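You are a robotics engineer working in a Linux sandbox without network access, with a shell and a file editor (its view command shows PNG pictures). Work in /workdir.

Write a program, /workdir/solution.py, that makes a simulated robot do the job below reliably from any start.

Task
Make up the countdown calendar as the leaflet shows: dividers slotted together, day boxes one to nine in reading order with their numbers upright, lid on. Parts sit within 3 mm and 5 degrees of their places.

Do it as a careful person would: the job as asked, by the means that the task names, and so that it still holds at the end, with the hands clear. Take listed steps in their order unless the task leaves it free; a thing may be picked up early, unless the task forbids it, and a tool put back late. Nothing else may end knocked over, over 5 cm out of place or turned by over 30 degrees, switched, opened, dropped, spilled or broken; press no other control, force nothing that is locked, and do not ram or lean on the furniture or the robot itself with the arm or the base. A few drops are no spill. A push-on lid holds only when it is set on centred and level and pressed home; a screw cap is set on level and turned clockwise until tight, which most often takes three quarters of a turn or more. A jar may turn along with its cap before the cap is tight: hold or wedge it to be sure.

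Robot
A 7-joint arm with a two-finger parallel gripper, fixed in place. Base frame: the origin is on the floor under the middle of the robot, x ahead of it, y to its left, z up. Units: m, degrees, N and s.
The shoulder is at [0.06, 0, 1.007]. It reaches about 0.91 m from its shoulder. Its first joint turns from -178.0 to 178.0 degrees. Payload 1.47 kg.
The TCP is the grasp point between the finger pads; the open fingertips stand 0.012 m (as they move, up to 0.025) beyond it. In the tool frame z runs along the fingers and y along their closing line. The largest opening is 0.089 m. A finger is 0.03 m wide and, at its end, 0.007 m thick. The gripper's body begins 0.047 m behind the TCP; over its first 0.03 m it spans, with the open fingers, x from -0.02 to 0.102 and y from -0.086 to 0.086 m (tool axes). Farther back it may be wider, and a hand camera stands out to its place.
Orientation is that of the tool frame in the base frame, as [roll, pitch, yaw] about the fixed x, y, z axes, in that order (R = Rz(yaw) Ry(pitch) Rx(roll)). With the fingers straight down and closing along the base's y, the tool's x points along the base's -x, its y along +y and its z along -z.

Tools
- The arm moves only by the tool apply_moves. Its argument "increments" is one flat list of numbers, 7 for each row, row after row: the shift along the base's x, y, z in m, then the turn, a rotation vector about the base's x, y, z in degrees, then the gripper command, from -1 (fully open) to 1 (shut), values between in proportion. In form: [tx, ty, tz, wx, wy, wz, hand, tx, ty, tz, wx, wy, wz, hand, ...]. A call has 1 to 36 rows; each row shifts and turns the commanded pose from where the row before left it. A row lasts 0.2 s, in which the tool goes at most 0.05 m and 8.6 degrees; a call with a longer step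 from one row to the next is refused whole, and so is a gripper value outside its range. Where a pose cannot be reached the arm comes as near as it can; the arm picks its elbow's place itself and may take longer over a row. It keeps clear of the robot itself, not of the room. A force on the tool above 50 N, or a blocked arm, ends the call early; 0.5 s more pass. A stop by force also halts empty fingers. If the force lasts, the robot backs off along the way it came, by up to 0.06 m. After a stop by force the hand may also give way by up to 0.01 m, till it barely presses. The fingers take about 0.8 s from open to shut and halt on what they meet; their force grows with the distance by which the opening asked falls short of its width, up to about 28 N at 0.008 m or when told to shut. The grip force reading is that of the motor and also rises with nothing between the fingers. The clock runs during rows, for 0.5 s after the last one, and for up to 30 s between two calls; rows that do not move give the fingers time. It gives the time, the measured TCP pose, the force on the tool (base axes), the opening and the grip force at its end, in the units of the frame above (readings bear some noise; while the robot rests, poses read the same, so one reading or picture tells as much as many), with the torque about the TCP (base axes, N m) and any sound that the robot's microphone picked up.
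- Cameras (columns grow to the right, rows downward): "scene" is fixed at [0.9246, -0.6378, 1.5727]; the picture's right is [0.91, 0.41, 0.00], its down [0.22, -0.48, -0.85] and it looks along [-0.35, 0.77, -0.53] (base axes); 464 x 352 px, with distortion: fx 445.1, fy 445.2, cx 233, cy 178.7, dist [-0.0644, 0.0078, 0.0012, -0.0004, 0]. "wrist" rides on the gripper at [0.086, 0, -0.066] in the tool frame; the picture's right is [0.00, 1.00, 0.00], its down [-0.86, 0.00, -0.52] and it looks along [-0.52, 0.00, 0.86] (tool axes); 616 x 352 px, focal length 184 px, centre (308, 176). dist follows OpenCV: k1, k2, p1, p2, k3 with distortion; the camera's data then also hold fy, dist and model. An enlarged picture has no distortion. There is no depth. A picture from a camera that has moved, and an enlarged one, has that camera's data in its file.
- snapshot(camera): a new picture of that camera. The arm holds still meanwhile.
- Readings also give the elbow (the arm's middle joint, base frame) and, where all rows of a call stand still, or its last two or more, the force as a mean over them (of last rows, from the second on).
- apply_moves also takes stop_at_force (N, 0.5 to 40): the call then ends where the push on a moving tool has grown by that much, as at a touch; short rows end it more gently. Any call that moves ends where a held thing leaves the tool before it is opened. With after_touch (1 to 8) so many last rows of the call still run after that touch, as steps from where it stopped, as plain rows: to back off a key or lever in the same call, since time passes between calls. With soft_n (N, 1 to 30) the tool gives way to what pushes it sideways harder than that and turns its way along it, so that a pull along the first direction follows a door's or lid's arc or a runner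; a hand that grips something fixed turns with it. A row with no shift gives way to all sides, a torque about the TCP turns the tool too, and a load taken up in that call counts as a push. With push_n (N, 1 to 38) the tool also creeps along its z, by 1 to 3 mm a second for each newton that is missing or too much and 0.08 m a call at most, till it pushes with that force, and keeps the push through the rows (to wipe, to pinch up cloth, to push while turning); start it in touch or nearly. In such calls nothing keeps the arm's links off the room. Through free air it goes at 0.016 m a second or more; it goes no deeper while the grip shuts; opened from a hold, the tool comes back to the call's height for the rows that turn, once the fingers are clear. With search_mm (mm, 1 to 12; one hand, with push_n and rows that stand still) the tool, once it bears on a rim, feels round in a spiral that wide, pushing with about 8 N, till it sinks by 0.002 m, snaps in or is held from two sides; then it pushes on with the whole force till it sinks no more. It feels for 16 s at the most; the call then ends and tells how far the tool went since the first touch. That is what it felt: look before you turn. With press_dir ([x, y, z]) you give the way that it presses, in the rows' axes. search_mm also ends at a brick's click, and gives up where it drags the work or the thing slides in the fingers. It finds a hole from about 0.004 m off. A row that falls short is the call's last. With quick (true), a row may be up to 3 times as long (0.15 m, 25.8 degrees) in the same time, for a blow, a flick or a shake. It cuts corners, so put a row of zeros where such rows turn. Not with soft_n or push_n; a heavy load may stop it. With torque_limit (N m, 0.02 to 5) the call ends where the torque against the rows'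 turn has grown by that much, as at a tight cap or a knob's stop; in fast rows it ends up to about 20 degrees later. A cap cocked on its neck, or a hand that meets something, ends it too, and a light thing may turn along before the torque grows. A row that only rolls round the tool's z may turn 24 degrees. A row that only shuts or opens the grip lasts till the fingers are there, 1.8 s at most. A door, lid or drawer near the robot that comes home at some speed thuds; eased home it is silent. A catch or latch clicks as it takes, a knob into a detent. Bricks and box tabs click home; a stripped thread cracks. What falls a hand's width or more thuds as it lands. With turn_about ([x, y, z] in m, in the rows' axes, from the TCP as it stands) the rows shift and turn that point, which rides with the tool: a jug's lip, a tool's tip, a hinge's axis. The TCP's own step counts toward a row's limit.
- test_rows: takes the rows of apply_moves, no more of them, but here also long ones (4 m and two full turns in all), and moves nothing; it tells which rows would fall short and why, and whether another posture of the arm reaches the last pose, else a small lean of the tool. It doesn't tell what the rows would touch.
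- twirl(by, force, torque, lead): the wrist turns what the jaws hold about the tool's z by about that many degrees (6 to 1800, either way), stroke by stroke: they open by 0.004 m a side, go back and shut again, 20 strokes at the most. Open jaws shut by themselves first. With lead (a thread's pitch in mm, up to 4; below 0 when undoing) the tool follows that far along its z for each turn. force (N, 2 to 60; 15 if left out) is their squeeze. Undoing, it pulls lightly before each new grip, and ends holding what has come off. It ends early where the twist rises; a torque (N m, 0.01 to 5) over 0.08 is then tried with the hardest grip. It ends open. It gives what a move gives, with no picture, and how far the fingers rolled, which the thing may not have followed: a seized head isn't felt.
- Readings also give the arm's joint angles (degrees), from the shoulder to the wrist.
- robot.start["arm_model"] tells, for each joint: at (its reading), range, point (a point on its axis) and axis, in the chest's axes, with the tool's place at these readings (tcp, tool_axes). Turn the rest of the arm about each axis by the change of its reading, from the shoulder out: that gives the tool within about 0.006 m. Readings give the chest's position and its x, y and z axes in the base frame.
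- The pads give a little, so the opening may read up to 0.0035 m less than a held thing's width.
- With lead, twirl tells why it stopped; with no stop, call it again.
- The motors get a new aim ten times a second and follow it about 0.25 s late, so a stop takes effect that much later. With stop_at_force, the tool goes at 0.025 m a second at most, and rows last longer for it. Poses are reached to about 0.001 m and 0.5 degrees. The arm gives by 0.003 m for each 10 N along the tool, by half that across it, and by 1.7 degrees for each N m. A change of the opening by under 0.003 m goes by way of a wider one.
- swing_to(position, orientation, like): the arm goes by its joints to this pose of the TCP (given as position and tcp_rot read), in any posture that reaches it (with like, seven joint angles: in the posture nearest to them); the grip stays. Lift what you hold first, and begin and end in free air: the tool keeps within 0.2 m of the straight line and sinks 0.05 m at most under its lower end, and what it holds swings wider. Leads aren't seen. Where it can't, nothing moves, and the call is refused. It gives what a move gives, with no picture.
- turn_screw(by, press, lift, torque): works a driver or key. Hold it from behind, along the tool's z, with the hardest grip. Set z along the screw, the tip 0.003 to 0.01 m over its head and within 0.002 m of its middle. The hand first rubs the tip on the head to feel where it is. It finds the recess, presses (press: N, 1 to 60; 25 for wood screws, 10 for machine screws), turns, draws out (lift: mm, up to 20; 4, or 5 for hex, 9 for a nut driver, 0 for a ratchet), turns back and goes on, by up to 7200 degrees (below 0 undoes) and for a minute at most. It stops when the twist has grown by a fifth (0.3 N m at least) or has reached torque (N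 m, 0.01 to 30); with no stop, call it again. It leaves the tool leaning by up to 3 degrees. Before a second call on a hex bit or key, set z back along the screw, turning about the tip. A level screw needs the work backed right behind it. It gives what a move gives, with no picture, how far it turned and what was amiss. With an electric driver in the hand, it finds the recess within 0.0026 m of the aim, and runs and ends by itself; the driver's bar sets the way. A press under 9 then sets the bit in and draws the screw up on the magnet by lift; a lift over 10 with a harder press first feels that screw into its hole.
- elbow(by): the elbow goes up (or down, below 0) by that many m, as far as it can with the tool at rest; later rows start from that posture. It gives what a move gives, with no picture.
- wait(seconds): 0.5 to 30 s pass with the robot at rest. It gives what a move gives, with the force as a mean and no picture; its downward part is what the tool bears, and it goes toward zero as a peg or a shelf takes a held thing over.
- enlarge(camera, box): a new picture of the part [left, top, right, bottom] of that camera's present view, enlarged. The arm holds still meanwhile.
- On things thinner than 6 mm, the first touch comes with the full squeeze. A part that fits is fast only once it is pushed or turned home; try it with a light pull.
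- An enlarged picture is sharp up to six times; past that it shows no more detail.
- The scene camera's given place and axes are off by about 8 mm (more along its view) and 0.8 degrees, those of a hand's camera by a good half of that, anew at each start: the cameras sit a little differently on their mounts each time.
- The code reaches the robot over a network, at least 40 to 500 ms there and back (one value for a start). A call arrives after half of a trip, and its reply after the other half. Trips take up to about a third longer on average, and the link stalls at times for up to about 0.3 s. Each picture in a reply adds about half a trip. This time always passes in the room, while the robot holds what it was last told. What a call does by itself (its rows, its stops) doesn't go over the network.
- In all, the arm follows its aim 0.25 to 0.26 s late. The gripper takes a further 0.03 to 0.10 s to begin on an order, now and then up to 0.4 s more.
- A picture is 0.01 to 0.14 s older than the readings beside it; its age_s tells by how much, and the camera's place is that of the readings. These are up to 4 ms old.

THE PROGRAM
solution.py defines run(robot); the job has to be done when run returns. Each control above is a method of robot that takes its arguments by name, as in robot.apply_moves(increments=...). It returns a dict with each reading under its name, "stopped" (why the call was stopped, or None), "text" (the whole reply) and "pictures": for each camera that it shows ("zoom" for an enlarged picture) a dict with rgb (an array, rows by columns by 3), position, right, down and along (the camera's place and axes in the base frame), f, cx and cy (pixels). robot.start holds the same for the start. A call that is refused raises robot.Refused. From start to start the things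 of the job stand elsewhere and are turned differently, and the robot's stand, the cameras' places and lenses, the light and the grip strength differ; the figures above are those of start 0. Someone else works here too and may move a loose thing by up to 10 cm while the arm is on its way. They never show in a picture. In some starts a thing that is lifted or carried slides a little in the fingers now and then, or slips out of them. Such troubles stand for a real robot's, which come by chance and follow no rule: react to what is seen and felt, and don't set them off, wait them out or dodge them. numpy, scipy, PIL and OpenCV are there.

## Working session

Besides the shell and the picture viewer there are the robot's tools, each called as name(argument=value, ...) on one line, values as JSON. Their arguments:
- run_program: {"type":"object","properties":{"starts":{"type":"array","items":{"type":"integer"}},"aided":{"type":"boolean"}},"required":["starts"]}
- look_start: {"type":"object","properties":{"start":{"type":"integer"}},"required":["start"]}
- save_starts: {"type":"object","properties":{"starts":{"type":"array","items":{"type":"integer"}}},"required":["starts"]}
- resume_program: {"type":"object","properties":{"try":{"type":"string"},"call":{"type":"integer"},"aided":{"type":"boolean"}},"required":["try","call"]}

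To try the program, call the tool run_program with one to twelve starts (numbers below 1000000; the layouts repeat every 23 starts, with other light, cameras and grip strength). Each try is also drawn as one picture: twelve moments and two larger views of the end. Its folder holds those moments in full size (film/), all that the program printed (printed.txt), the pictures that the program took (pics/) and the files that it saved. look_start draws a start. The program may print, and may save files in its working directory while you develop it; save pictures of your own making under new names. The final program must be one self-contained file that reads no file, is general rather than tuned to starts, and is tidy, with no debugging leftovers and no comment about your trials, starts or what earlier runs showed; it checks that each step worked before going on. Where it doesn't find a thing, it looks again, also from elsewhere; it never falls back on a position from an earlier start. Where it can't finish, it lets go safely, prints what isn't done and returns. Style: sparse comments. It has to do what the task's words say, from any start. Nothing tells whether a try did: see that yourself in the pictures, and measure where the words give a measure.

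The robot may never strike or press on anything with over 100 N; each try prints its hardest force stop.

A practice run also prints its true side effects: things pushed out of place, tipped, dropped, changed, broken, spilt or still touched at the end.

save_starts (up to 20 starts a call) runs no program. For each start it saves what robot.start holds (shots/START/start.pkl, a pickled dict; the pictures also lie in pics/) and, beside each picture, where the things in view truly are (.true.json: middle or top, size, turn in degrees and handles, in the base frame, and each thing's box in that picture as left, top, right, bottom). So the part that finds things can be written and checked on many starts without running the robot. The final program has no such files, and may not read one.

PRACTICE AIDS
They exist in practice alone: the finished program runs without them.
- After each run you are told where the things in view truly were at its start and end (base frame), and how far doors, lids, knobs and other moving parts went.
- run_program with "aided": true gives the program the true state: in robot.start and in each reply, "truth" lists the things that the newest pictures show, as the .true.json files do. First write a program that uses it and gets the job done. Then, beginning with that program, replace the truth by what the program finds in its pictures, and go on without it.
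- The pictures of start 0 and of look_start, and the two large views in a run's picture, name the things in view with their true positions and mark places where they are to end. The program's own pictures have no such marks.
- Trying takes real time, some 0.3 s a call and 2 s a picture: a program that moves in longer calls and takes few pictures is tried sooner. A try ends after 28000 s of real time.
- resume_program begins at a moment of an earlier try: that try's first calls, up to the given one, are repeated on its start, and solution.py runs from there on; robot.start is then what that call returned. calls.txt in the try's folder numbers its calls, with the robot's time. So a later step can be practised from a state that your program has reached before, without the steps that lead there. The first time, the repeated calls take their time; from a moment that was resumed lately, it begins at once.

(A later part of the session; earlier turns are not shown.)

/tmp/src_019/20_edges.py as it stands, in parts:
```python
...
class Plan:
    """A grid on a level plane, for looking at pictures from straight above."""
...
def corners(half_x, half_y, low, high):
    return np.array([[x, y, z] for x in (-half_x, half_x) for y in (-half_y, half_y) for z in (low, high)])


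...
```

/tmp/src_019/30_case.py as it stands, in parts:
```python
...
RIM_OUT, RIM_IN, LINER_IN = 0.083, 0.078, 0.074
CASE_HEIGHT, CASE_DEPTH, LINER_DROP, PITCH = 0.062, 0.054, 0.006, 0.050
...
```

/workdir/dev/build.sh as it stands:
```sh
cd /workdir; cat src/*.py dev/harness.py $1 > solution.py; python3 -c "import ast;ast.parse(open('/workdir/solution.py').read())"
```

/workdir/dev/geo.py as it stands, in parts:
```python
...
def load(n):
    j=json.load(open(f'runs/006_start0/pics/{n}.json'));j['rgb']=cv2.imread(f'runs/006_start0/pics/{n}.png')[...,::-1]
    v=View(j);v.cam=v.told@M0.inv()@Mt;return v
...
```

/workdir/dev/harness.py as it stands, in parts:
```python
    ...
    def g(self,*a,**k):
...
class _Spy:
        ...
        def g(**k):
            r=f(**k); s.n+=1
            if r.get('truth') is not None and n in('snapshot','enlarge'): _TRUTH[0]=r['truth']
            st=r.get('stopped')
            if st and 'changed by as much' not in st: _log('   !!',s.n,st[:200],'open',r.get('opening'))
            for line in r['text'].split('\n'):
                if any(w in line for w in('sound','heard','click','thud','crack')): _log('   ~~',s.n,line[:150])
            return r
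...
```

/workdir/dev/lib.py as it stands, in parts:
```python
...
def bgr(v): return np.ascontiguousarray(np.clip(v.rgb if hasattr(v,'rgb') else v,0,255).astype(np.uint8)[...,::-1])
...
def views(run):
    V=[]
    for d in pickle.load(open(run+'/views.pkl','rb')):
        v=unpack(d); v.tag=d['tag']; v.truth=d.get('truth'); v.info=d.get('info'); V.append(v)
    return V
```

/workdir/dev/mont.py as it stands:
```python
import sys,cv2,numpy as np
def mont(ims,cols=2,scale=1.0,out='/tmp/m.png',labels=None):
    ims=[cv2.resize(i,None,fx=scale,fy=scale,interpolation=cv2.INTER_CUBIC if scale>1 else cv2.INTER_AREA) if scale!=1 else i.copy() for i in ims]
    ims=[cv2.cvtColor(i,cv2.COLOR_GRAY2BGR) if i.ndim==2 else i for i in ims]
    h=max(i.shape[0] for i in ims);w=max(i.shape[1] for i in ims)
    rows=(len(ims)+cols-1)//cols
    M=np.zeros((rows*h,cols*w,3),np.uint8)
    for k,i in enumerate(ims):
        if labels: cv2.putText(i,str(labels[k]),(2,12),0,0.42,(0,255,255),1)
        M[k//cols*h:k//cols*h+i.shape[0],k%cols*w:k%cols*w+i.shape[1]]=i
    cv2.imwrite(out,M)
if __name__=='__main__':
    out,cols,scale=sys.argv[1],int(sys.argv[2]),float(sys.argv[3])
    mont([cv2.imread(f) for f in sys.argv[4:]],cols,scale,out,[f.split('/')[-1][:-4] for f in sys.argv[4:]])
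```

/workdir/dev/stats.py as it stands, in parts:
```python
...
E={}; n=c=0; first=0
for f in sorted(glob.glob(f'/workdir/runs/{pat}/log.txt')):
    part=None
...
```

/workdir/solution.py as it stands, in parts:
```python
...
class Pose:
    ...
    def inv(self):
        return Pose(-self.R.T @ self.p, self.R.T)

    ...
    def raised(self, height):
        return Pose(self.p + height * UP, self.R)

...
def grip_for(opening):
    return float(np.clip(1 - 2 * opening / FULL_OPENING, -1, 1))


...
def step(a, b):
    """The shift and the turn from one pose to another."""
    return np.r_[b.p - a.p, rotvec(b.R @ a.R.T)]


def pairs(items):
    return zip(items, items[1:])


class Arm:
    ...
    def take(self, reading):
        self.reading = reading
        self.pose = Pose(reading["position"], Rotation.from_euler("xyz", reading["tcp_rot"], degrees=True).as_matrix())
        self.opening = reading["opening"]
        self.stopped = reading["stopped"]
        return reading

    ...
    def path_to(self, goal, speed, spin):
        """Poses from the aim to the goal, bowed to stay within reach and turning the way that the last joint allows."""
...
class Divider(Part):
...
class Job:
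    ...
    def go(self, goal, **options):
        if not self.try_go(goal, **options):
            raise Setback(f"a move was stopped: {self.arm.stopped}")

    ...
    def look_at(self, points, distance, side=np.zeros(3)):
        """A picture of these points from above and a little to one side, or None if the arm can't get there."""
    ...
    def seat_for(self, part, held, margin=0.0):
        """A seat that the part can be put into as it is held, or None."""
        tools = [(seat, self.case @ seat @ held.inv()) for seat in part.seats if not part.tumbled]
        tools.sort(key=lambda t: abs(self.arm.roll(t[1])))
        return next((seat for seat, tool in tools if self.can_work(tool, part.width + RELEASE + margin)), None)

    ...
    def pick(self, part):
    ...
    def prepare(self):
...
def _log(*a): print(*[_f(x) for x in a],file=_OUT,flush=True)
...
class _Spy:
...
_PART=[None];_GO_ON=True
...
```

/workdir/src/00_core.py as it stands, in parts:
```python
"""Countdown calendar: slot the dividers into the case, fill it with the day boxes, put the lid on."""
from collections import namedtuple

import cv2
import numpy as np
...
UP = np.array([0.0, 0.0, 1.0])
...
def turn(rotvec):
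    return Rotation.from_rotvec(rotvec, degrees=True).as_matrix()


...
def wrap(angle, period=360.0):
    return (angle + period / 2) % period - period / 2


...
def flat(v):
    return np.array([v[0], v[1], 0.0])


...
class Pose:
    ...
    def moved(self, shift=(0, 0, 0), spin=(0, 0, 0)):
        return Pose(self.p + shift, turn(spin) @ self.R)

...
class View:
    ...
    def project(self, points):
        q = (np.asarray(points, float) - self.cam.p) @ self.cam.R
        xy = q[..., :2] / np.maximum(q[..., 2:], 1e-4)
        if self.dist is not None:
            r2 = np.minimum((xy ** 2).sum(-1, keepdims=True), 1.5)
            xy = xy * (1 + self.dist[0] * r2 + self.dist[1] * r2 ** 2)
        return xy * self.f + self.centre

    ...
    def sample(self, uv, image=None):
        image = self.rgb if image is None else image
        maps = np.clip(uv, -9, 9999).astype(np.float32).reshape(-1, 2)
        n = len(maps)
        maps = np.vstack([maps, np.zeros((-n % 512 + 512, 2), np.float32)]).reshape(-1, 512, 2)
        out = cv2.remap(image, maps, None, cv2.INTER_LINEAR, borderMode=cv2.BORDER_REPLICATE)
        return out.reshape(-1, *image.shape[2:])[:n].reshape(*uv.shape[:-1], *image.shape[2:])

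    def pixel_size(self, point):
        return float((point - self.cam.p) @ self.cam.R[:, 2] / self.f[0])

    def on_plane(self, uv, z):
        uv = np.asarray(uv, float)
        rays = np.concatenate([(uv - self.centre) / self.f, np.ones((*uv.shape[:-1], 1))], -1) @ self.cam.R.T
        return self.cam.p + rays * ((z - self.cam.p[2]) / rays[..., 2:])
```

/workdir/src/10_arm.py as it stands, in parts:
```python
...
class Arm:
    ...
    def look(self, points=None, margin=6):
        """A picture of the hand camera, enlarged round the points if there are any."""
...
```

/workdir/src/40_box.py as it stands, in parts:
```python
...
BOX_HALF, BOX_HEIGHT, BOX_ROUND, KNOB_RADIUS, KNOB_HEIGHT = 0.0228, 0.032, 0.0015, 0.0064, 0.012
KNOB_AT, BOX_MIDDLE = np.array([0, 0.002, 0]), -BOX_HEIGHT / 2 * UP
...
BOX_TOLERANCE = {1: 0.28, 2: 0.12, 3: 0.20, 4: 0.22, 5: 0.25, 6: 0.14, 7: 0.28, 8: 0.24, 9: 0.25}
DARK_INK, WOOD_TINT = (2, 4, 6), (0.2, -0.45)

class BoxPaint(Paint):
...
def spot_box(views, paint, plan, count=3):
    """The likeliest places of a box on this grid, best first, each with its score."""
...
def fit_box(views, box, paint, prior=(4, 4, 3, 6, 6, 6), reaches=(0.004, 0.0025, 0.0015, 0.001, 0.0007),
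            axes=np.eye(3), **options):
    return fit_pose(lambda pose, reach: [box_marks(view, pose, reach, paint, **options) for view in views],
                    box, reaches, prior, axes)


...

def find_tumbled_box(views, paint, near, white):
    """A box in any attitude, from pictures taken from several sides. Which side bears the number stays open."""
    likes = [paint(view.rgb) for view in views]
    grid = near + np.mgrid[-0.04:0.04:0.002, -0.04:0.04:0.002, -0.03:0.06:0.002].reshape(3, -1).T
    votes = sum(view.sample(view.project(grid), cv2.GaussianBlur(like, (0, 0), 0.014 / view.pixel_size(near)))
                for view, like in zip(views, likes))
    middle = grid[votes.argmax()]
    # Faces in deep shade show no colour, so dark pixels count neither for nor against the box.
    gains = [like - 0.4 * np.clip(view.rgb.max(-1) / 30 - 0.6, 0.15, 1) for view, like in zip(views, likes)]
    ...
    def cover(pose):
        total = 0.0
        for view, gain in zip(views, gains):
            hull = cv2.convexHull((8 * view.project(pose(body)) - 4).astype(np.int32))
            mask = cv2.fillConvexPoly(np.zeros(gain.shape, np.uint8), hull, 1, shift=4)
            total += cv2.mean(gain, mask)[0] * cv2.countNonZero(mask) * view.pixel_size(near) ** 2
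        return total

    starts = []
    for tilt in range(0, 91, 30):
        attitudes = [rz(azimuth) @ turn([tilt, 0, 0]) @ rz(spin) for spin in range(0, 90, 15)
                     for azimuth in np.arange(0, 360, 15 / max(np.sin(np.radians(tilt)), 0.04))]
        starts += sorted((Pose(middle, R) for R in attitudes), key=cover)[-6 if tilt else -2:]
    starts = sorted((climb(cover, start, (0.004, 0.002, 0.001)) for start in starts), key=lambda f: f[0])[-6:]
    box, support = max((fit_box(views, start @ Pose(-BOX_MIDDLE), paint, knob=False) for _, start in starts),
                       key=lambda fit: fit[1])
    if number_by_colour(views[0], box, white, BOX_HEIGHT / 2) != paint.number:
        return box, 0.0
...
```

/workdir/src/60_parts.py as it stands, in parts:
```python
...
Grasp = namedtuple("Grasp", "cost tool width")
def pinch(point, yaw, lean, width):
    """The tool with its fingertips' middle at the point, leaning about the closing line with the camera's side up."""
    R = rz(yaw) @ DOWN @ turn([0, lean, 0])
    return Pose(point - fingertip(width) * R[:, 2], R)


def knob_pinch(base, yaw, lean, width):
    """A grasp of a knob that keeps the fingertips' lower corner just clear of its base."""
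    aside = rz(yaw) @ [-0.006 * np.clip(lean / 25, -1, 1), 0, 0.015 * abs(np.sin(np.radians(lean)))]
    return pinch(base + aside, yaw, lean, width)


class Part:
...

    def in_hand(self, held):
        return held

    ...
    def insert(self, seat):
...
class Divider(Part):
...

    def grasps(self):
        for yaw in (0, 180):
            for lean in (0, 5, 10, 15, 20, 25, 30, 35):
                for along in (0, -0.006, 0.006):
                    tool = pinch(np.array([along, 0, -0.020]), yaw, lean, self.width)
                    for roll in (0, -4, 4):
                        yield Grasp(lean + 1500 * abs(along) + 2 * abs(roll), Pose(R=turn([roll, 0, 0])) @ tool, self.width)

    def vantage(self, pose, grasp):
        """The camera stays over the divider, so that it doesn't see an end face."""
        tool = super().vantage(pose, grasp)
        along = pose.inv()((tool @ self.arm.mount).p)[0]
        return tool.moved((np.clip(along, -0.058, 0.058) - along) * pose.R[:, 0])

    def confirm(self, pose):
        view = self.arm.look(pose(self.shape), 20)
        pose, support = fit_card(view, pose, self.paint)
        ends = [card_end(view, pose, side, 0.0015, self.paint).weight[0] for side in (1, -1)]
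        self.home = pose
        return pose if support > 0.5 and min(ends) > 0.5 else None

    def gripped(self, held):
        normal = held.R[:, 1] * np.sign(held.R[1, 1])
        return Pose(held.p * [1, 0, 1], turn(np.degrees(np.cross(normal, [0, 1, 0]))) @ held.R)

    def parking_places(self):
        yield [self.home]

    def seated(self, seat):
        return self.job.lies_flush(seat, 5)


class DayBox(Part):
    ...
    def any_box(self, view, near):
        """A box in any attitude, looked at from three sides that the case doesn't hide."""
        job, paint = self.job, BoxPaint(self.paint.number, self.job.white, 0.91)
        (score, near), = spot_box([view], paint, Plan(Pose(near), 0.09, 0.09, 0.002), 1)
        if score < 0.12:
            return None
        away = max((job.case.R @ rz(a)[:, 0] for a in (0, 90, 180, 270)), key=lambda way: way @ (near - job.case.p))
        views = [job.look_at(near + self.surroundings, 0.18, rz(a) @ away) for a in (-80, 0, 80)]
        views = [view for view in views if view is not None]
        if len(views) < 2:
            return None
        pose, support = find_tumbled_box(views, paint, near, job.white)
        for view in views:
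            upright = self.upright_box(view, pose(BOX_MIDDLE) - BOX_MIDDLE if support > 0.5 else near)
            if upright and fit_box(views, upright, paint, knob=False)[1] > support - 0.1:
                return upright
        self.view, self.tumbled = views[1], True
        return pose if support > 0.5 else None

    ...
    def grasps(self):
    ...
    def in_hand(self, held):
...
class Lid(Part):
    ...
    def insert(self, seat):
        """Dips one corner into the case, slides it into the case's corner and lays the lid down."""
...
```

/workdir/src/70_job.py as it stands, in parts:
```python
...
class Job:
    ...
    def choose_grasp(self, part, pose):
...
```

View /tmp/m.png

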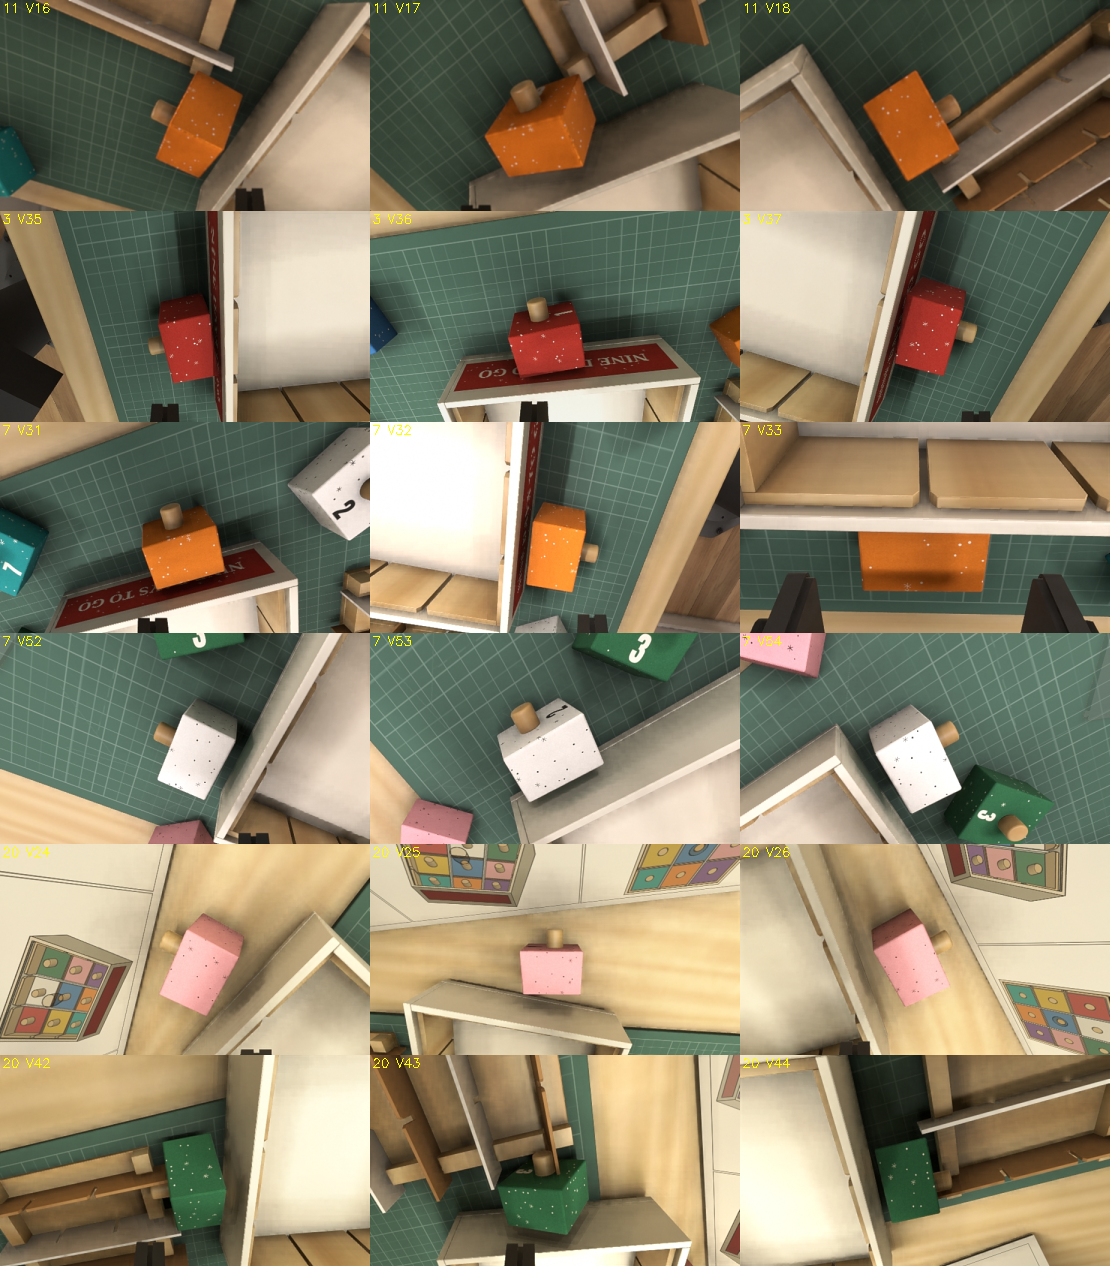

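```bash
cd /workdir && python3 - <<'E'
p='src/60_parts.py'; s=open(p).read()
a=s.index('    def grasps(self):\n        for yaw in range(0, 360, 15):'); b=s.index('    def in_hand(self, held):\n        tool')
new='''    def grasps(self):
        for yaw in range(0, 360, 15):
            for lean in (0, 6, 12, 18, 24, 30, 36, 42, -10, -20):
                cost = 1.5 * abs(lean) + 0.1 * abs(wrap(yaw, 90))
                yield Grasp(cost, knob_pinch(KNOB_AT + 0.002 * UP, yaw, lean, self.width), self.width)
        if self.tumbled:
            yield from self.righting_grasps()

    def righting_grasps(self):
        def awkward(lean):
            """The hand can lean further with its camera on the upper side."""
            return 0.1 * abs(lean) + max(abs(lean) - (80 if lean > 0 else 55), 0)

        for yaw, lean in product(range(0, 360, 15), (50, 60, 70, 80, 90, -40, -50, -60, -70, -80, -90)):
            yield Grasp(85 + awkward(lean), knob_pinch(0.002 * UP, yaw, lean, self.width), self.width)
        for yaw, lean, shift in product(range(0, 360, 90), range(-170, 181, 10), (0, 0.009, -0.009)):
            tool = pinch(BOX_MIDDLE + shift * UP, yaw, lean, 2 * BOX_HALF)
            yield Grasp(70 + awkward(lean) + 1000 * abs(shift), tool.moved(-0.005 * tool.R[:, 2]), 2 * BOX_HALF)
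        for yaw, lean in product((0, 180), range(0, 360, 15)):
            tool = Pose(R=turn([90, 0, 0])) @ pinch(np.zeros(3), yaw, lean, BOX_HEIGHT)
            yield Grasp(170 + abs(wrap(lean, 90)), tool.moved(BOX_MIDDLE - 0.01 * tool.R[:, 2]), BOX_HEIGHT)

    def confirm(self, pose):
        if self.tumbled:
            return pose
        view = self.arm.look(pose(self.shape), 20)
        alone, support = fit_box([view], pose, self.paint, (4, 4, 2, 2, 2, 4))
        both, agreement = fit_box([view, self.view], alone, self.paint, reaches=(0.0015, 0.001, 0.0007))
        return both if min(support, agreement) > 0.5 else None

'''
s=s[:a]+new+s[b:]
s=s.replace("        self.view, self.tumbled = views[1], True\n","        self.tumbled = True\n")
s=s.replace("find_tumbled_box(views, paint, near, job.white)","find_tumbled_box(views, paint, near, job.white, job.case)")
open(p,'w').write(s)
p='src/00_core.py'; s=open(p).read()
s=s.replace("from collections import namedtuple\n","from collections import namedtuple\nfrom itertools import product\n")
open(p,'w').write(s)
p='src/40_box.py'; s=open(p).read()
a=s.index('def find_tumbled_box'); b=s.index('    starts = []\n    for tilt in range(0, 91, 30)')
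new='''def silhouette(view, points, shrink=1):
    hull = cv2.convexHull((16 * (view.project(points) + 0.5) / shrink - 8).astype(np.int32))
    return cv2.fillConvexPoly(np.zeros(view.size[::-1] // shrink, np.uint8), hull, 1, shift=4)


def find_tumbled_box(views, paint, near, white, case):
    """A box in any attitude, from pictures taken from several sides. Which side bears the number stays open."""
    # Faces in deep shade show no colour, so dark pixels count neither for nor against the box.
    gains = [paint(view.rgb) - 0.4 * np.clip(view.rgb.max(-1) / 30 - 0.6, 0.15, 1) for view in views]
    if paint.number == WHITE_BOX:
        walls = case(corners(RIM_OUT, RIM_OUT, -CASE_HEIGHT, 0))
        gains = [np.where(silhouette(view, walls), np.minimum(gain, -0.02), gain) for view, gain in zip(views, gains)]
    grid = near + np.mgrid[-0.04:0.04:0.002, -0.04:0.04:0.002, -0.03:0.06:0.002].reshape(3, -1).T
    votes = sum(view.sample(view.project(grid), cv2.GaussianBlur(gain, (0, 0), 0.014 / view.pixel_size(near)))
                for view, gain in zip(views, gains))
    middle = grid[votes.argmax()]
    gains = [cv2.resize(gain, view.size // 2, interpolation=cv2.INTER_AREA) * view.pixel_size(near) ** 2
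             for view, gain in zip(views, gains)]
    body = corners(BOX_HALF - 0.0005, BOX_HALF - 0.0005, 0.0005 - BOX_HEIGHT / 2, BOX_HEIGHT / 2 - 0.0005)

    def cover(pose):
        return sum(gain[silhouette(view, pose(body), 2) > 0].sum() for view, gain in zip(views, gains))

'''
s=s[:a]+new+s[b:]
s=s.replace("DARK_INK, WOOD_TINT = (2, 4, 6), (0.2, -0.45)","WHITE_BOX, DARK_INK, WOOD_TINT = 2, (2, 4, 6), (0.2, -0.45)")
open(p,'w').write(s)
E
cat > dev/t_tumble.py <<'E'
import sys,time; sys.path.insert(0,'dev')
from lib import *
class R: pass
for s,k,n in ((11,15,8),(3,34,1),(7,29,8),(7,51,2),(20,23,6),(20,41,3),(14,34,8)):
    V=views('runs/022_start%d'%s)
    info=V[k].info; white=info['white']; paint=BoxPaint(n,white,0.91); case=Pose(*info['case'])
    ax=V[k+1].on_plane(V[k].size/2,0.78)
    T=sorted([t for t in V[k+1].truth if t['name'].endswith('box')],key=lambda t:np.linalg.norm(t['centre']-ax)-0.03*(t['tilt']>20))[:1]
    c=np.array(T[0]['centre']); near=flat(c)+(info['board'][0][2]+0.032)*UP
    (score,near),=spot_box([V[k]],paint,Plan(Pose(near),0.09,0.09,0.002),1)
    t0=time.time()
    pose,sup=find_tumbled_box(V[k+1:k+4],paint,near,white,case)
    print(s,c,T[0]['tilt'],'  score %.2f'%score,'sup %.2f'%sup,(pose([0,0,-.0098])-c)*1e3,'%.1f t%.1f'%(pose.tilt,time.time()-t0))
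    r=R(); r.start=pickle.load(open(f'/workdir/shots/{s}/start.pkl','rb'))
    j=Job(r); j.white=white; j.board=Pose(*info['board']); j.case=case; j.arm.trespass=j.trespass
    b=DayBox(j,n); b.tumbled=True; t0=time.time()
    try: g=j.choose_grasp(b,pose); print('   grasp',g.cost,g.width,'tool tilt',180-(pose@g.tool).tilt,'rel',180-g.tool.tilt,'%.1fs'%(time.time()-t0))
    except Setback as e: print('   ',e)
E
ls shots | tr '\n' ' '; python3 dev/t_tumble.py
```

```text
0 1 10 11 12 13 14 15 16 17 18 19 2 20 21 22 23 24 25 26 27 28 29 3 30 31 4 5 6 7 8 9 11 [0.24 0.48 0.78] 90   score 0.74 sup 0.62 [ 0.36  0.01 -0.5 ] 89.9 t2.8
   grasp 92.0 0.0128 tool tilt 19.86217123394505 rel 70.0 0.7s
3 [0.21 0.37 0.77] 90   score 0.82 sup 0.75 [ 0.44 -0.09  0.13] 90.3 t2.5
   grasp 93.0 0.0128 tool tilt 17.5265960786831 rel 79.99999999999999 0.6s
7 [0.3  0.36 0.77] 90   score 0.83 sup 0.82 [-0.22 -0.01  0.01] 90.3 t2.6
   grasp 93.0 0.0128 tool tilt 17.967757641753877 rel 79.99999999999999 0.6s
7 [0.51 0.36 0.77] 90   score 0.54 sup 0.78 [-0.23  0.27 -0.1 ] 89.6 t2.7
   grasp 74.0 0.0456 tool tilt 49.6286749188171 rel 39.99999999999997 0.7s
20 [0.55 0.56 0.76] 90   score 0.68 sup 0.51 [-1.09 -1.91 -1.12] 94.2 t2.7
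    the day box 6 cannot be reached where it lies
20 [0.37 0.58 0.78] 90   score 0.85 sup 0.73 [ 0.19 -0.62  0.67] 90.1 t2.6
   grasp 92.0 0.0128 tool tilt 20.062757096453822 rel 70.0 0.8s
14 [0.41 0.36 0.77] 90   score 0.81 sup 0.73 [0.77 0.17 0.64] 89.6 t2.6
   grasp 74.0 0.0456 tool tilt 49.5633374662732 rel 39.99999999999997 0.9s
```

```bash
cd /workdir && for f in runs/0*/log.txt; do awk -v f=$f '/^==/{part=$2" "$3" "$4} /left the tool|slipped/{print f,part,"|",substr($0,1,100)}' $f; done | sed 's/runs\///; s/\/log.txt//; s/the commanded.*//' | grep -v '^02[12]' | head -60; ls runs | wc -l
```

```text
015_start11 day box 5 |    !! 505 stopped in row 7: the held thing left the tool; 
015_start11 day box 5 |   sight RAISED Setback('the day box 5 slipped out of the fingers')
015_start17 brown divider call |   pick RAISED Setback('the brown divider slipped out of the fingers')
015_start17 brown divider call |    !! 77 stopped in row 1: the held thing left the tool; 
015_start17 brown divider call |     find_rack RAISED Setback('a move was stopped: stopped in row 1: the held thing left the tool; th
019_start10 day box 1 |    !! 201 stopped in row 11: the held thing left the tool; 
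019_start10 day box 1 |   sight RAISED Setback('the day box 1 slipped out of the fingers')
019_start10 day box 2 |    !! 312 stopped in row 7: the held thing left the tool; 
019_start10 day box 2 |   sight RAISED Setback('the day box 2 slipped out of the fingers')
019_start10 day box 9 |    !! 631 stopped in row 4: the held thing left the tool; 
019_start10 day box 9 |    !! 632 stopped in row 1: the held thing left the tool; 
019_start10 day box 9 |   sight RAISED Setback('the day box 9 slipped out of the fingers')
019_start11 day box 2 |    !! 253 stopped in row 9: the held thing left the tool; 
019_start11 day box 2 |   sight RAISED Setback('the day box 2 slipped out of the fingers')
019_start27 brown divider call |   pick RAISED Setback('the brown divider slipped out of the fingers')
019_start27 brown divider call |    !! 39 stopped in row 2: the held thing left the tool; 
019_start5 grey divider call |   sight RAISED Setback('the grey divider slipped out of the fingers')
019_start5 grey divider call |    !! 151 stopped in row 1: the held thing left the tool; 
019_start8 day box 2 |   sight RAISED Setback('the day box 2 slipped out of the fingers')
019_start8 day box 2 |    !! 227 stopped in row 2: the held thing left the tool; 
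019_start8 day box 9 |    !! 540 stopped in row 4: the held thing left the tool; 
019_start8 day box 9 |    lower RAISED Setback('the day box 9 slipped out of the fingers')
58
```

```bash
cd /workdir && cat > dev/x_drop.py <<'E'


def _drop(job,part,frac):
    arm=job.arm
    job.pick(part)
    seat=job.seat_for(part,job.held)
    hover=(job.case@seat@job.held.inv()).raised(part.hover-seat.p[2]-part.shape[:,2].min())
    h=max(hover.p[2],job.clear_height)
    job.go(arm.aim.raised(h-arm.aim.p[2]),speed=0.02)
    path=arm.path_to(hover.raised(h-hover.p[2]),0.03,6.0)
    k=int(round(frac*(len(path)-1))); path=path[:k+4]+[path[:k+4][-1]]*3
    rows=[[*step(a,b),1.0 if i<k else grip_for(0.008)] for i,(a,b) in enumerate(pairs(path))]
    arm.take(job.robot.apply_moves(increments=np.ravel(rows[-36:]).tolist())); arm.aim=arm.pose; arm.grip=grip_for(0.008)
    below=flat((arm.pose@job.held).p)+job.board.p[2]*UP
    job.held=None
    return below


def run(robot):
    global _OUT
    _OUT=open('log.txt','w'); robot=_Spy(robot)
    try:
        job=Job(robot); job.prepare(); arm=job.arm
        rng=np.random.default_rng(int(abs(robot.start['position'][0])*1e4))
        for kind in ('brown','grey'):
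          for side in (1,-1):
            part=Divider(job,kind,side); _PART[0]=part.name
            try:
                frac=rng.uniform(0,1)
                below=_drop(job,part,frac)
                job.look_at(below+corners(0.13,0.13,0,0),0.28)
                _log('== dropped',kind,'%.2f'%frac,'V%d'%(len(_DATA)-1),[(job.case.inv()(t['centre']),t['tilt']) for t in _TRUTH[0] if t['name']=='divider' and (abs(t['centre'][2]-0.771)>0.0015 or t['tilt']>3)])
            except Setback as e: _log('setback',e)
    except Exception: _log(traceback.format_exc()); raise
    finally: pickle.dump(_DATA,open('views.pkl','wb'))
E
sh dev/build.sh dev/x_drop.py && python3 -c "import ast;ast.parse(open('solution.py').read())"
```

```text
(no output)
```

run_program(starts=[1,2,4,6,9,16], aided=true)

```text
start 1: the program ran to its end; ended at 165 s after 97 calls; force stops 0; side effects: none; picture: runs/023_start1/film.png
truly, at the start (base frame, m): calendar case middle [0.392, 0.491, 0.779], turned -45.0 degrees; divider middle [0.258, 0.661, 0.771], turned -45.0 degrees; divider middle [0.315, 0.718, 0.771], turned -45.0 degrees; divider middle [0.23, 0.633, 0.771], turned -45.0 degrees; divider middle [0.286, 0.689, 0.771], turned -45.0 degrees; day box middle [0.508, 0.146, 0.77], turned -52.0 degrees; day box middle [0.026, 0.708, 0.767], turned 151.0 degrees; day box middle [0.597, 0.119, 0.767], turned 146.0 degrees; day box middle [0.679, 0.209, 0.768], turned -115.0 degrees; day box middle [0.291, 0.396, 0.77], turned -4.0 degrees; day box middle [0.088, 0.569, 0.77], turned 30.0 degrees; day box middle [0.372, 0.284, 0.77], turned -130.0 degrees; day box middle [0.204, 0.792, 0.77], turned 177.0 degrees; calendar lid middle [0.632, 0.365, 0.76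], turned -46.0 degrees
truly, at the end (base frame, m): calendar case middle [0.392, 0.491, 0.779], turned -45.0 degrees; divider middle [0.286, 0.6, 0.784], turned -47.0 degrees; divider middle [0.316, 0.719, 0.771], turned -45.0 degrees; divider middle [0.231, 0.598, 0.759], turned -54.0 degrees; divider middle [0.305, 0.647, 0.767], turned -55.0 degrees; day box middle [0.508, 0.146, 0.77], turned -52.0 degrees; day box middle [0.026, 0.708, 0.767], turned 151.0 degrees; day box middle [0.597, 0.119, 0.767], turned 146.0 degrees; day box middle [0.16, 0.454, 0.769], turned 0.0 degrees; day box middle [0.679, 0.209, 0.768], turned -115.0 degrees; day box middle [0.291, 0.396, 0.77], turned -4.0 degrees; day box middle [0.088, 0.569, 0.77], turned 30.0 degrees; day box middle [0.372, 0.284, 0.77], turned -130.0 degrees; day box middle [0.204, 0.792, 0.77], turned 177.0 degrees; calendar lid middle [0.632, 0.365, 0.76], turned -46.0 degrees; card stand middle [0.273, 0.676, 0.758], turned -45.0 degrees

start 2: the program ran to its end; ended at 161 s after 91 calls; force stops 0; side effects: none; picture: runs/023_start2/film.png
truly, at the start (base frame, m): calendar case middle [0.392, 0.421, 0.779], turned -45.0 degrees; divider middle [0.258, 0.59, 0.771], turned -45.0 degrees; divider middle [0.315, 0.647, 0.771], turned -45.0 degrees; divider middle [0.23, 0.562, 0.771], turned -45.0 degrees; divider middle [0.286, 0.619, 0.771], turned -45.0 degrees; day box middle [0.409, 0.185, 0.77], turned -164.0 degrees; day box middle [0.226, 0.346, 0.77], turned 51.0 degrees; day box middle [0.523, 0.338, 0.77], turned -5.0 degrees; day box middle [0.246, 0.444, 0.77], turned -48.0 degrees; day box middle [0.575, 0.429, 0.77], turned 174.0 degrees; day box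 middle [0.469, 0.518, 0.77], turned 37.0 degrees; day box middle [0.119, 0.529, 0.77], turned 161.0 degrees; day box middle [0.474, 0.067, 0.768], turned -60.0 degrees; day box middle [0.307, 0.755, 0.762], turned 47.0 degrees; calendar lid middle [0.659, 0.256, 0.76], turned 0.0 degrees; project board middle [0.378, 0.407, 0.744], turned -45.0 degrees
truly, at the end (base frame, m): calendar case middle [0.392, 0.421, 0.779], turned -45.0 degrees; divider middle [0.364, 0.446, 0.791], turned -37.0 degrees; divider middle [0.369, 0.412, 0.786], turned -48.0 degrees; divider middle [0.366, 0.451, 0.808], turned -119.0 degrees; divider middle [0.346, 0.548, 0.79], turned -78.0 degrees; day box middle [0.409, 0.185, 0.77], turned -164.0 degrees; day box middle [0.226, 0.346, 0.77], turned 51.0 degrees; day box middle [0.523, 0.338, 0.77], turned -5.0 degrees; day box middle [0.246, 0.444, 0.77], turned -48.0 degrees; day box middle [0.575, 0.429, 0.77], turned 174.0 degrees; day box middle [0.469, 0.518, 0.77], turned 37.0 degrees; day box middle [0.119, 0.529, 0.77], turned 161.0 degrees; day box middle [0.474, 0.067, 0.768], turned -60.0 degrees; day box middle [0.307, 0.755, 0.762], turned 47.0 degrees; calendar lid middle [0.659, 0.256, 0.76], turned 0.0 degrees; project board middle [0.378, 0.407, 0.744], turned -45.0 degrees

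start 4: the program ran to its end; ended at 149 s after 70 calls; force stops 0; side effects: none; picture: runs/023_start4/film.png
truly, at the start (base frame, m): calendar case middle [0.525, 0.07, 0.779], turned -90.0 degrees; divider middle [0.55, 0.285, 0.771], turned -90.0 degrees; divider middle [0.63, 0.285, 0.771], turned -90.0 degrees; divider middle [0.51, 0.285, 0.771], turned -90.0 degrees; divider middle [0.59, 0.285, 0.771], turned -90.0 degrees; day box middle [0.332, -0.241, 0.768], turned 52.0 degrees; day box middle [0.339, 0.439, 0.77], turned -37.0 degrees; day box middle [0.679, -0.002, 0.768], turned -159.0 degrees; day box middle [0.387, -0.099, 0.77], turned 65.0 degrees; day box middle [0.328, 0.038, 0.768], turned 14.0 degrees; day box middle [0.648, -0.127, 0.77], turned 70.0 degrees; day box middle [0.372, 0.279, 0.77], turned -12.0 degrees; day box middle [0.426, -0.274, 0.77], turned -8.0 degrees; day box middle [0.449, 0.445, 0.77], turned 91.0 degrees; calendar lid middle [0.568, -0.271, 0.76], turned -26.0 degrees; project board middle [0.505, 0.07, 0.744], turned -90.0 degrees
truly, at the end (base frame, m): calendar case middle [0.525, 0.07, 0.779], turned -90.0 degrees; divider middle [0.551, 0.184, 0.81], turned -90.0 degrees; divider middle [0.631, 0.285, 0.771], turned -90.0 degrees; divider middle [0.526, 0.268, 0.769], turned -98.0 degrees; divider middle [0.592, 0.285, 0.771], turned -90.0 degrees; day box middle [0.332, -0.241, 0.768], turned 52.0 degrees; day box middle [0.339, 0.439, 0.77], turned -37.0 degrees; day box middle [0.679, -0.002, 0.768], turned -159.0 degrees; day box middle [0.387, -0.099, 0.77], turned 65.0 degrees; day box middle [0.328, 0.038, 0.768], turned 14.0 degrees; day box middle [0.372, 0.279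, 0.77], turned -12.0 degrees; day box middle [0.449, 0.445, 0.77], turned 91.0 degrees; card stand middle [0.572, 0.285, 0.758], turned -90.0 degrees; project board middle [0.505, 0.07, 0.744], turned -90.0 degrees; leaflet middle [0.868, 0.106, 0.873], turned -76.0 degrees

start 6: the program ran to its end; ended at 207 s after 94 calls; force stops 0; side effects: none; picture: runs/023_start6/film.png
truly, at the start (base frame, m): calendar case middle [0.354, 0.295, 0.779], turned -44.0 degrees; divider middle [0.258, 0.59, 0.771], turned -45.0 degrees; divider middle [0.315, 0.647, 0.771], turned -45.0 degrees; divider middle [0.23, 0.562, 0.771], turned -45.0 degrees; divider middle [0.286, 0.619, 0.771], turned -45.0 degrees; day box middle [0.232, 0.368, 0.77], turned -157.0 degrees; day box middle [0.007, 0.534, 0.768], turned 126.0 degrees; day box middle [0.624, 0.334, 0.77], turned -69.0 degrees; day box middle [0.171, 0.419, 0.77], turned 37.0 degrees; day box middle [0.569, 0.093, 0.77], turned -149.0 degrees; day box middle [0.512, 0.521, 0.768], turned 88.0 degrees; day box middle [0.101, 0.559, 0.77], turned -48.0 degrees; day box middle [0.521, 0.36, 0.77], turned -166.0 degrees; day box middle [0.141, 0.699, 0.77], turned 126.0 degrees; calendar lid middle [0.706, 0.185, 0.76], turned 1.0 degrees
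truly, at the end (base frame, m): calendar case middle [0.354, 0.295, 0.779], turned -44.0 degrees; divider middle [0.354, 0.313, 0.786], turned 149.0 degrees; divider middle [0.352, 0.296, 0.785], turned 144.0 degrees; divider middle [0.364, 0.288, 0.786], turned -115.0 degrees; divider middle [0.301, 0.492, 0.763], turned -74.0 degrees; day box middle [0.232, 0.368, 0.77], turned -157.0 degrees; day box middle [0.007, 0.534, 0.768], turned 126.0 degrees; day box middle [0.624, 0.334, 0.77], turned -69.0 degrees; day box middle [0.171, 0.419, 0.77], turned 37.0 degrees; day box middle [0.569, 0.093, 0.77], turned -149.0 degrees; day box middle [0.512, 0.521, 0.768], turned 88.0 degrees; day box middle [0.101, 0.559, 0.77], turned -48.0 degrees; day box middle [0.521, 0.36, 0.77], turned -166.0 degrees; calendar lid middle [0.706, 0.185, 0.76], turned 1.0 degrees; project board middle [0.378, 0.407, 0.744], turned -45.0 degrees; card stand middle [0.271, 0.604, 0.758], turned -45.0 degrees

start 9: the program ran to its end; ended at 167 s after 83 calls; force stops 0; side effects: none; picture: runs/023_start9/film.png
truly, at the start (base frame, m): calendar case middle [0.397, 0.355, 0.779], turned -45.0 degrees; divider middle [0.263, 0.525, 0.771], turned -45.0 degrees; divider middle [0.32, 0.582, 0.771], turned -45.0 degrees; divider middle [0.235, 0.497, 0.771], turned -45.0 degrees; divider middle [0.292, 0.554, 0.771], turned -45.0 degrees; day box middle [0.314, 0.254, 0.77], turned -102.0 degrees; day box middle [0.138, 0.449, 0.77], turned -75.0 degrees; day box middle [0.609, 0.329, 0.77], turned -177.0 degrees; day box middle [0.215, 0.665, 0.77], turned -133.0 degrees; day box middle [0.548, -0.035, 0.77], turned -10.0 degrees; day box middle [0.356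, 0.129, 0.769], turned -151.0 degrees; day box middle [0.163, 0.612, 0.77], turned 148.0 degrees; day box middle [0.589, 0.039, 0.77], turned -61.0 degrees; day box middle [0.026, 0.569, 0.767], turned -92.0 degrees; calendar lid middle [0.729, 0.205, 0.76], turned 57.0 degrees; project board middle [0.383, 0.341, 0.744], turned -45.0 degrees
truly, at the end (base frame, m): calendar case middle [0.397, 0.355, 0.779], turned -45.0 degrees; divider middle [0.26, 0.517, 0.769], turned -44.0 degrees; divider middle [0.32, 0.581, 0.771], turned -45.0 degrees; divider middle [0.289, 0.473, 0.771], turned -74.0 degrees; divider middle [0.302, 0.505, 0.772], turned -68.0 degrees; day box middle [0.314, 0.254, 0.77], turned -102.0 degrees; day box middle [0.138, 0.449, 0.77], turned -75.0 degrees; day box middle [0.609, 0.329, 0.77], turned -177.0 degrees; day box middle [0.215, 0.665, 0.77], turned -133.0 degrees; day box middle [0.548, -0.035, 0.77], turned -10.0 degrees; day box middle [0.356, 0.129, 0.769], turned -151.0 degrees; day box middle [0.163, 0.612, 0.77], turned 148.0 degrees; day box middle [0.589, 0.039, 0.77], turned -61.0 degrees; day box middle [0.026, 0.569, 0.767], turned -92.0 degrees; calendar lid middle [0.729, 0.205, 0.76], turned 57.0 degrees; card stand middle [0.277, 0.539, 0.758], turned -45.0 degrees

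start 16: the program ran to its end; ended at 157 s after 81 calls; force stops 0; side effects: calendar divider0 is still touched; picture: runs/023_start16/film.png
truly, at the start (base frame, m): calendar case middle [0.39, 0.429, 0.779], turned 27.0 degrees; divider middle [0.223, 0.555, 0.771], turned -45.0 degrees; divider middle [0.279, 0.612, 0.771], turned -45.0 degrees; divider middle [0.194, 0.527, 0.771], turned -45.0 degrees; divider middle [0.251, 0.583, 0.771], turned -45.0 degrees; day box middle [0.457, 0.148, 0.77], turned 66.0 degrees; day box middle [0.006, 0.494, 0.77], turned -98.0 degrees; day box middle [0.496, 0.058, 0.77], turned 23.0 degrees; day box middle [0.165, 0.325, 0.77], turned 113.0 degrees; day box middle [0.261, 0.271, 0.77], turned -81.0 degrees; day box middle [0.57, 0.395, 0.767], turned -35.0 degrees; day box middle [0.044, 0.666, 0.766], turned -21.0 degrees; day box middle [0.448, 0.24, 0.77], turned 72.0 degrees; day box middle [0.141, 0.681, 0.77], turned -177.0 degrees; calendar lid middle [0.683, 0.235, 0.76], turned 75.0 degrees
truly, at the end (base frame, m): calendar case middle [0.39, 0.429, 0.779], turned 27.0 degrees; divider middle [0.287, 0.535, 0.796], turned -74.0 degrees; divider middle [0.279, 0.611, 0.771], turned -45.0 degrees; divider middle [0.359, 0.442, 0.788], turned -63.0 degrees; divider middle [0.25, 0.582, 0.771], turned -45.0 degrees; day box middle [0.457, 0.148, 0.77], turned 66.0 degrees; day box middle [0.006, 0.494, 0.77], turned -98.0 degrees; day box middle [0.496, 0.058, 0.77], turned 23.0 degrees; day box middle [0.165, 0.325, 0.77], turned 113.0 degrees; day box middle [0.261, 0.271, 0.77], turned -81.0 degrees; day box middle [0.57, 0.395, 0.767], turned -35.0 degrees; day box middle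 [0.044, 0.666, 0.766], turned -21.0 degrees; day box middle [0.448, 0.24, 0.77], turned 72.0 degrees; day box middle [0.141, 0.681, 0.77], turned -177.0 degrees; calendar lid middle [0.683, 0.235, 0.76], turned 75.0 degrees; card stand middle [0.236, 0.569, 0.758], turned -45.0 degrees
```

```bash
cd /workdir && for s in 1 2 4 6 9 16; do echo "#### $s"; grep -e '== dropped' -e setback runs/023_start$s/log.txt | cut -c1-200; done; cat > /tmp/a.py <<'E'
import sys,re; sys.path.insert(0,'dev')
from lib import *
ims=[];lab=[]
for s in (1,2,4,6,9,16):
    V=views('runs/023_start%d'%s)
    for m in re.findall(r'== dropped \w+ (\S+) V(\d+)',open('runs/023_start%d/log.txt'%s).read()):
        k=int(m[1]); ims.append(bgr(V[k])); lab.append('%d V%d f%s'%(s,k,m[0]))
mont(ims,4,0.62,labels=lab)
E
python3 /tmp/a.py
```

```text
#### 1
== dropped brown 0.22 V12 (([-156.3 22.9 -11.0] 22))
== dropped brown 0.02 V15 (([-155.6 23.6 -11.0] 22) ([-214.9 105.7 -39.0] 4))
== dropped grey 0.15 V18 (([-155.6 23.6 -11.0] 22) ([-214.9 105.7 -39.0] 4) ([-189.6 -38.6 -51.0] 127))
== dropped grey 0.21 V21 (([-152.1 1.6 -26.0] 91) ([-189.6 -38.6 -51.0] 128) ([-171.8 48.3 -43.0] 92))
#### 2
== dropped brown 0.78 V12 (([-55.0 24.5 4.9] 35))
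== dropped brown 0.87 V15 (([-38.1 -2.3 -18.1] 93) ([-10.5 -22.8 -23.1] 90))
== dropped grey 0.84 V18 (([-38.1 -2.3 -18.1] 93) ([-10.5 -22.8 -23.1] 90) ([-40.2 2.6 -1.1] 89))
== dropped grey 0.28 V21 (([-38.1 -2.3 -18.1] 93) ([-10.5 -22.8 -23.1] 90) ([-40.2 2.6 -1.1] 89) ([-122.9 57.0 -19.1] 76))
#### 4
== dropped brown 0.55 V12 (([-113.9 26.2 -0.1] 33))
setback the brown divider is no longer where it was seen
== dropped grey 0.08 V17 (([-113.9 26.2 -0.1] 33) ([-198.0 1.3 -41.1] 90))
setback the grey divider is no longer where it was seen
#### 6
== dropped brown 0.94 V12 (([-12.9 12.6 -23.1] 94))
== dropped brown 0.93 V15 (([-12.9 12.6 -23.1] 94) ([-2.5 -1.0 -24.1] 87))
== dropped grey 0.97 V18 (([-12.9 12.6 -23.1] 94) ([-2.5 -1.0 -24.1] 87) ([11.7 1.6 -23.1] 104))
== dropped grey 0.32 V21 (([-12.9 12.6 -23.1] 94) ([-2.5 -1.0 -24.1] 87) ([11.7 1.6 -23.1] 104) ([-175.5 104.3 -46.1] 85))
#### 9
setback the brown divider slipped out of the fingers
setback the brown divider is no longer where it was seen
== dropped grey 0.25 V16 (([-212.0 17.3 -40.0] 90) ([-159.6 6.1 -38.0] 90))
== dropped grey 0.19 V19 (([-211.2 16.6 -40.0] 90) ([-159.6 6.1 -38.0] 90) ([-173.1 37.9 -37.0] 85))
#### 16
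== dropped brown 0.31 V13 (([-57.0 139.6 -10.8] 73))
setback the brown divider is no longer where it was seen
== dropped grey 0.88 V18 (([-57.9 140.0 -10.8] 73) ([-24.6 25.9 -21.8] 89))
setback the fingers met something on their way to the grey divider
```

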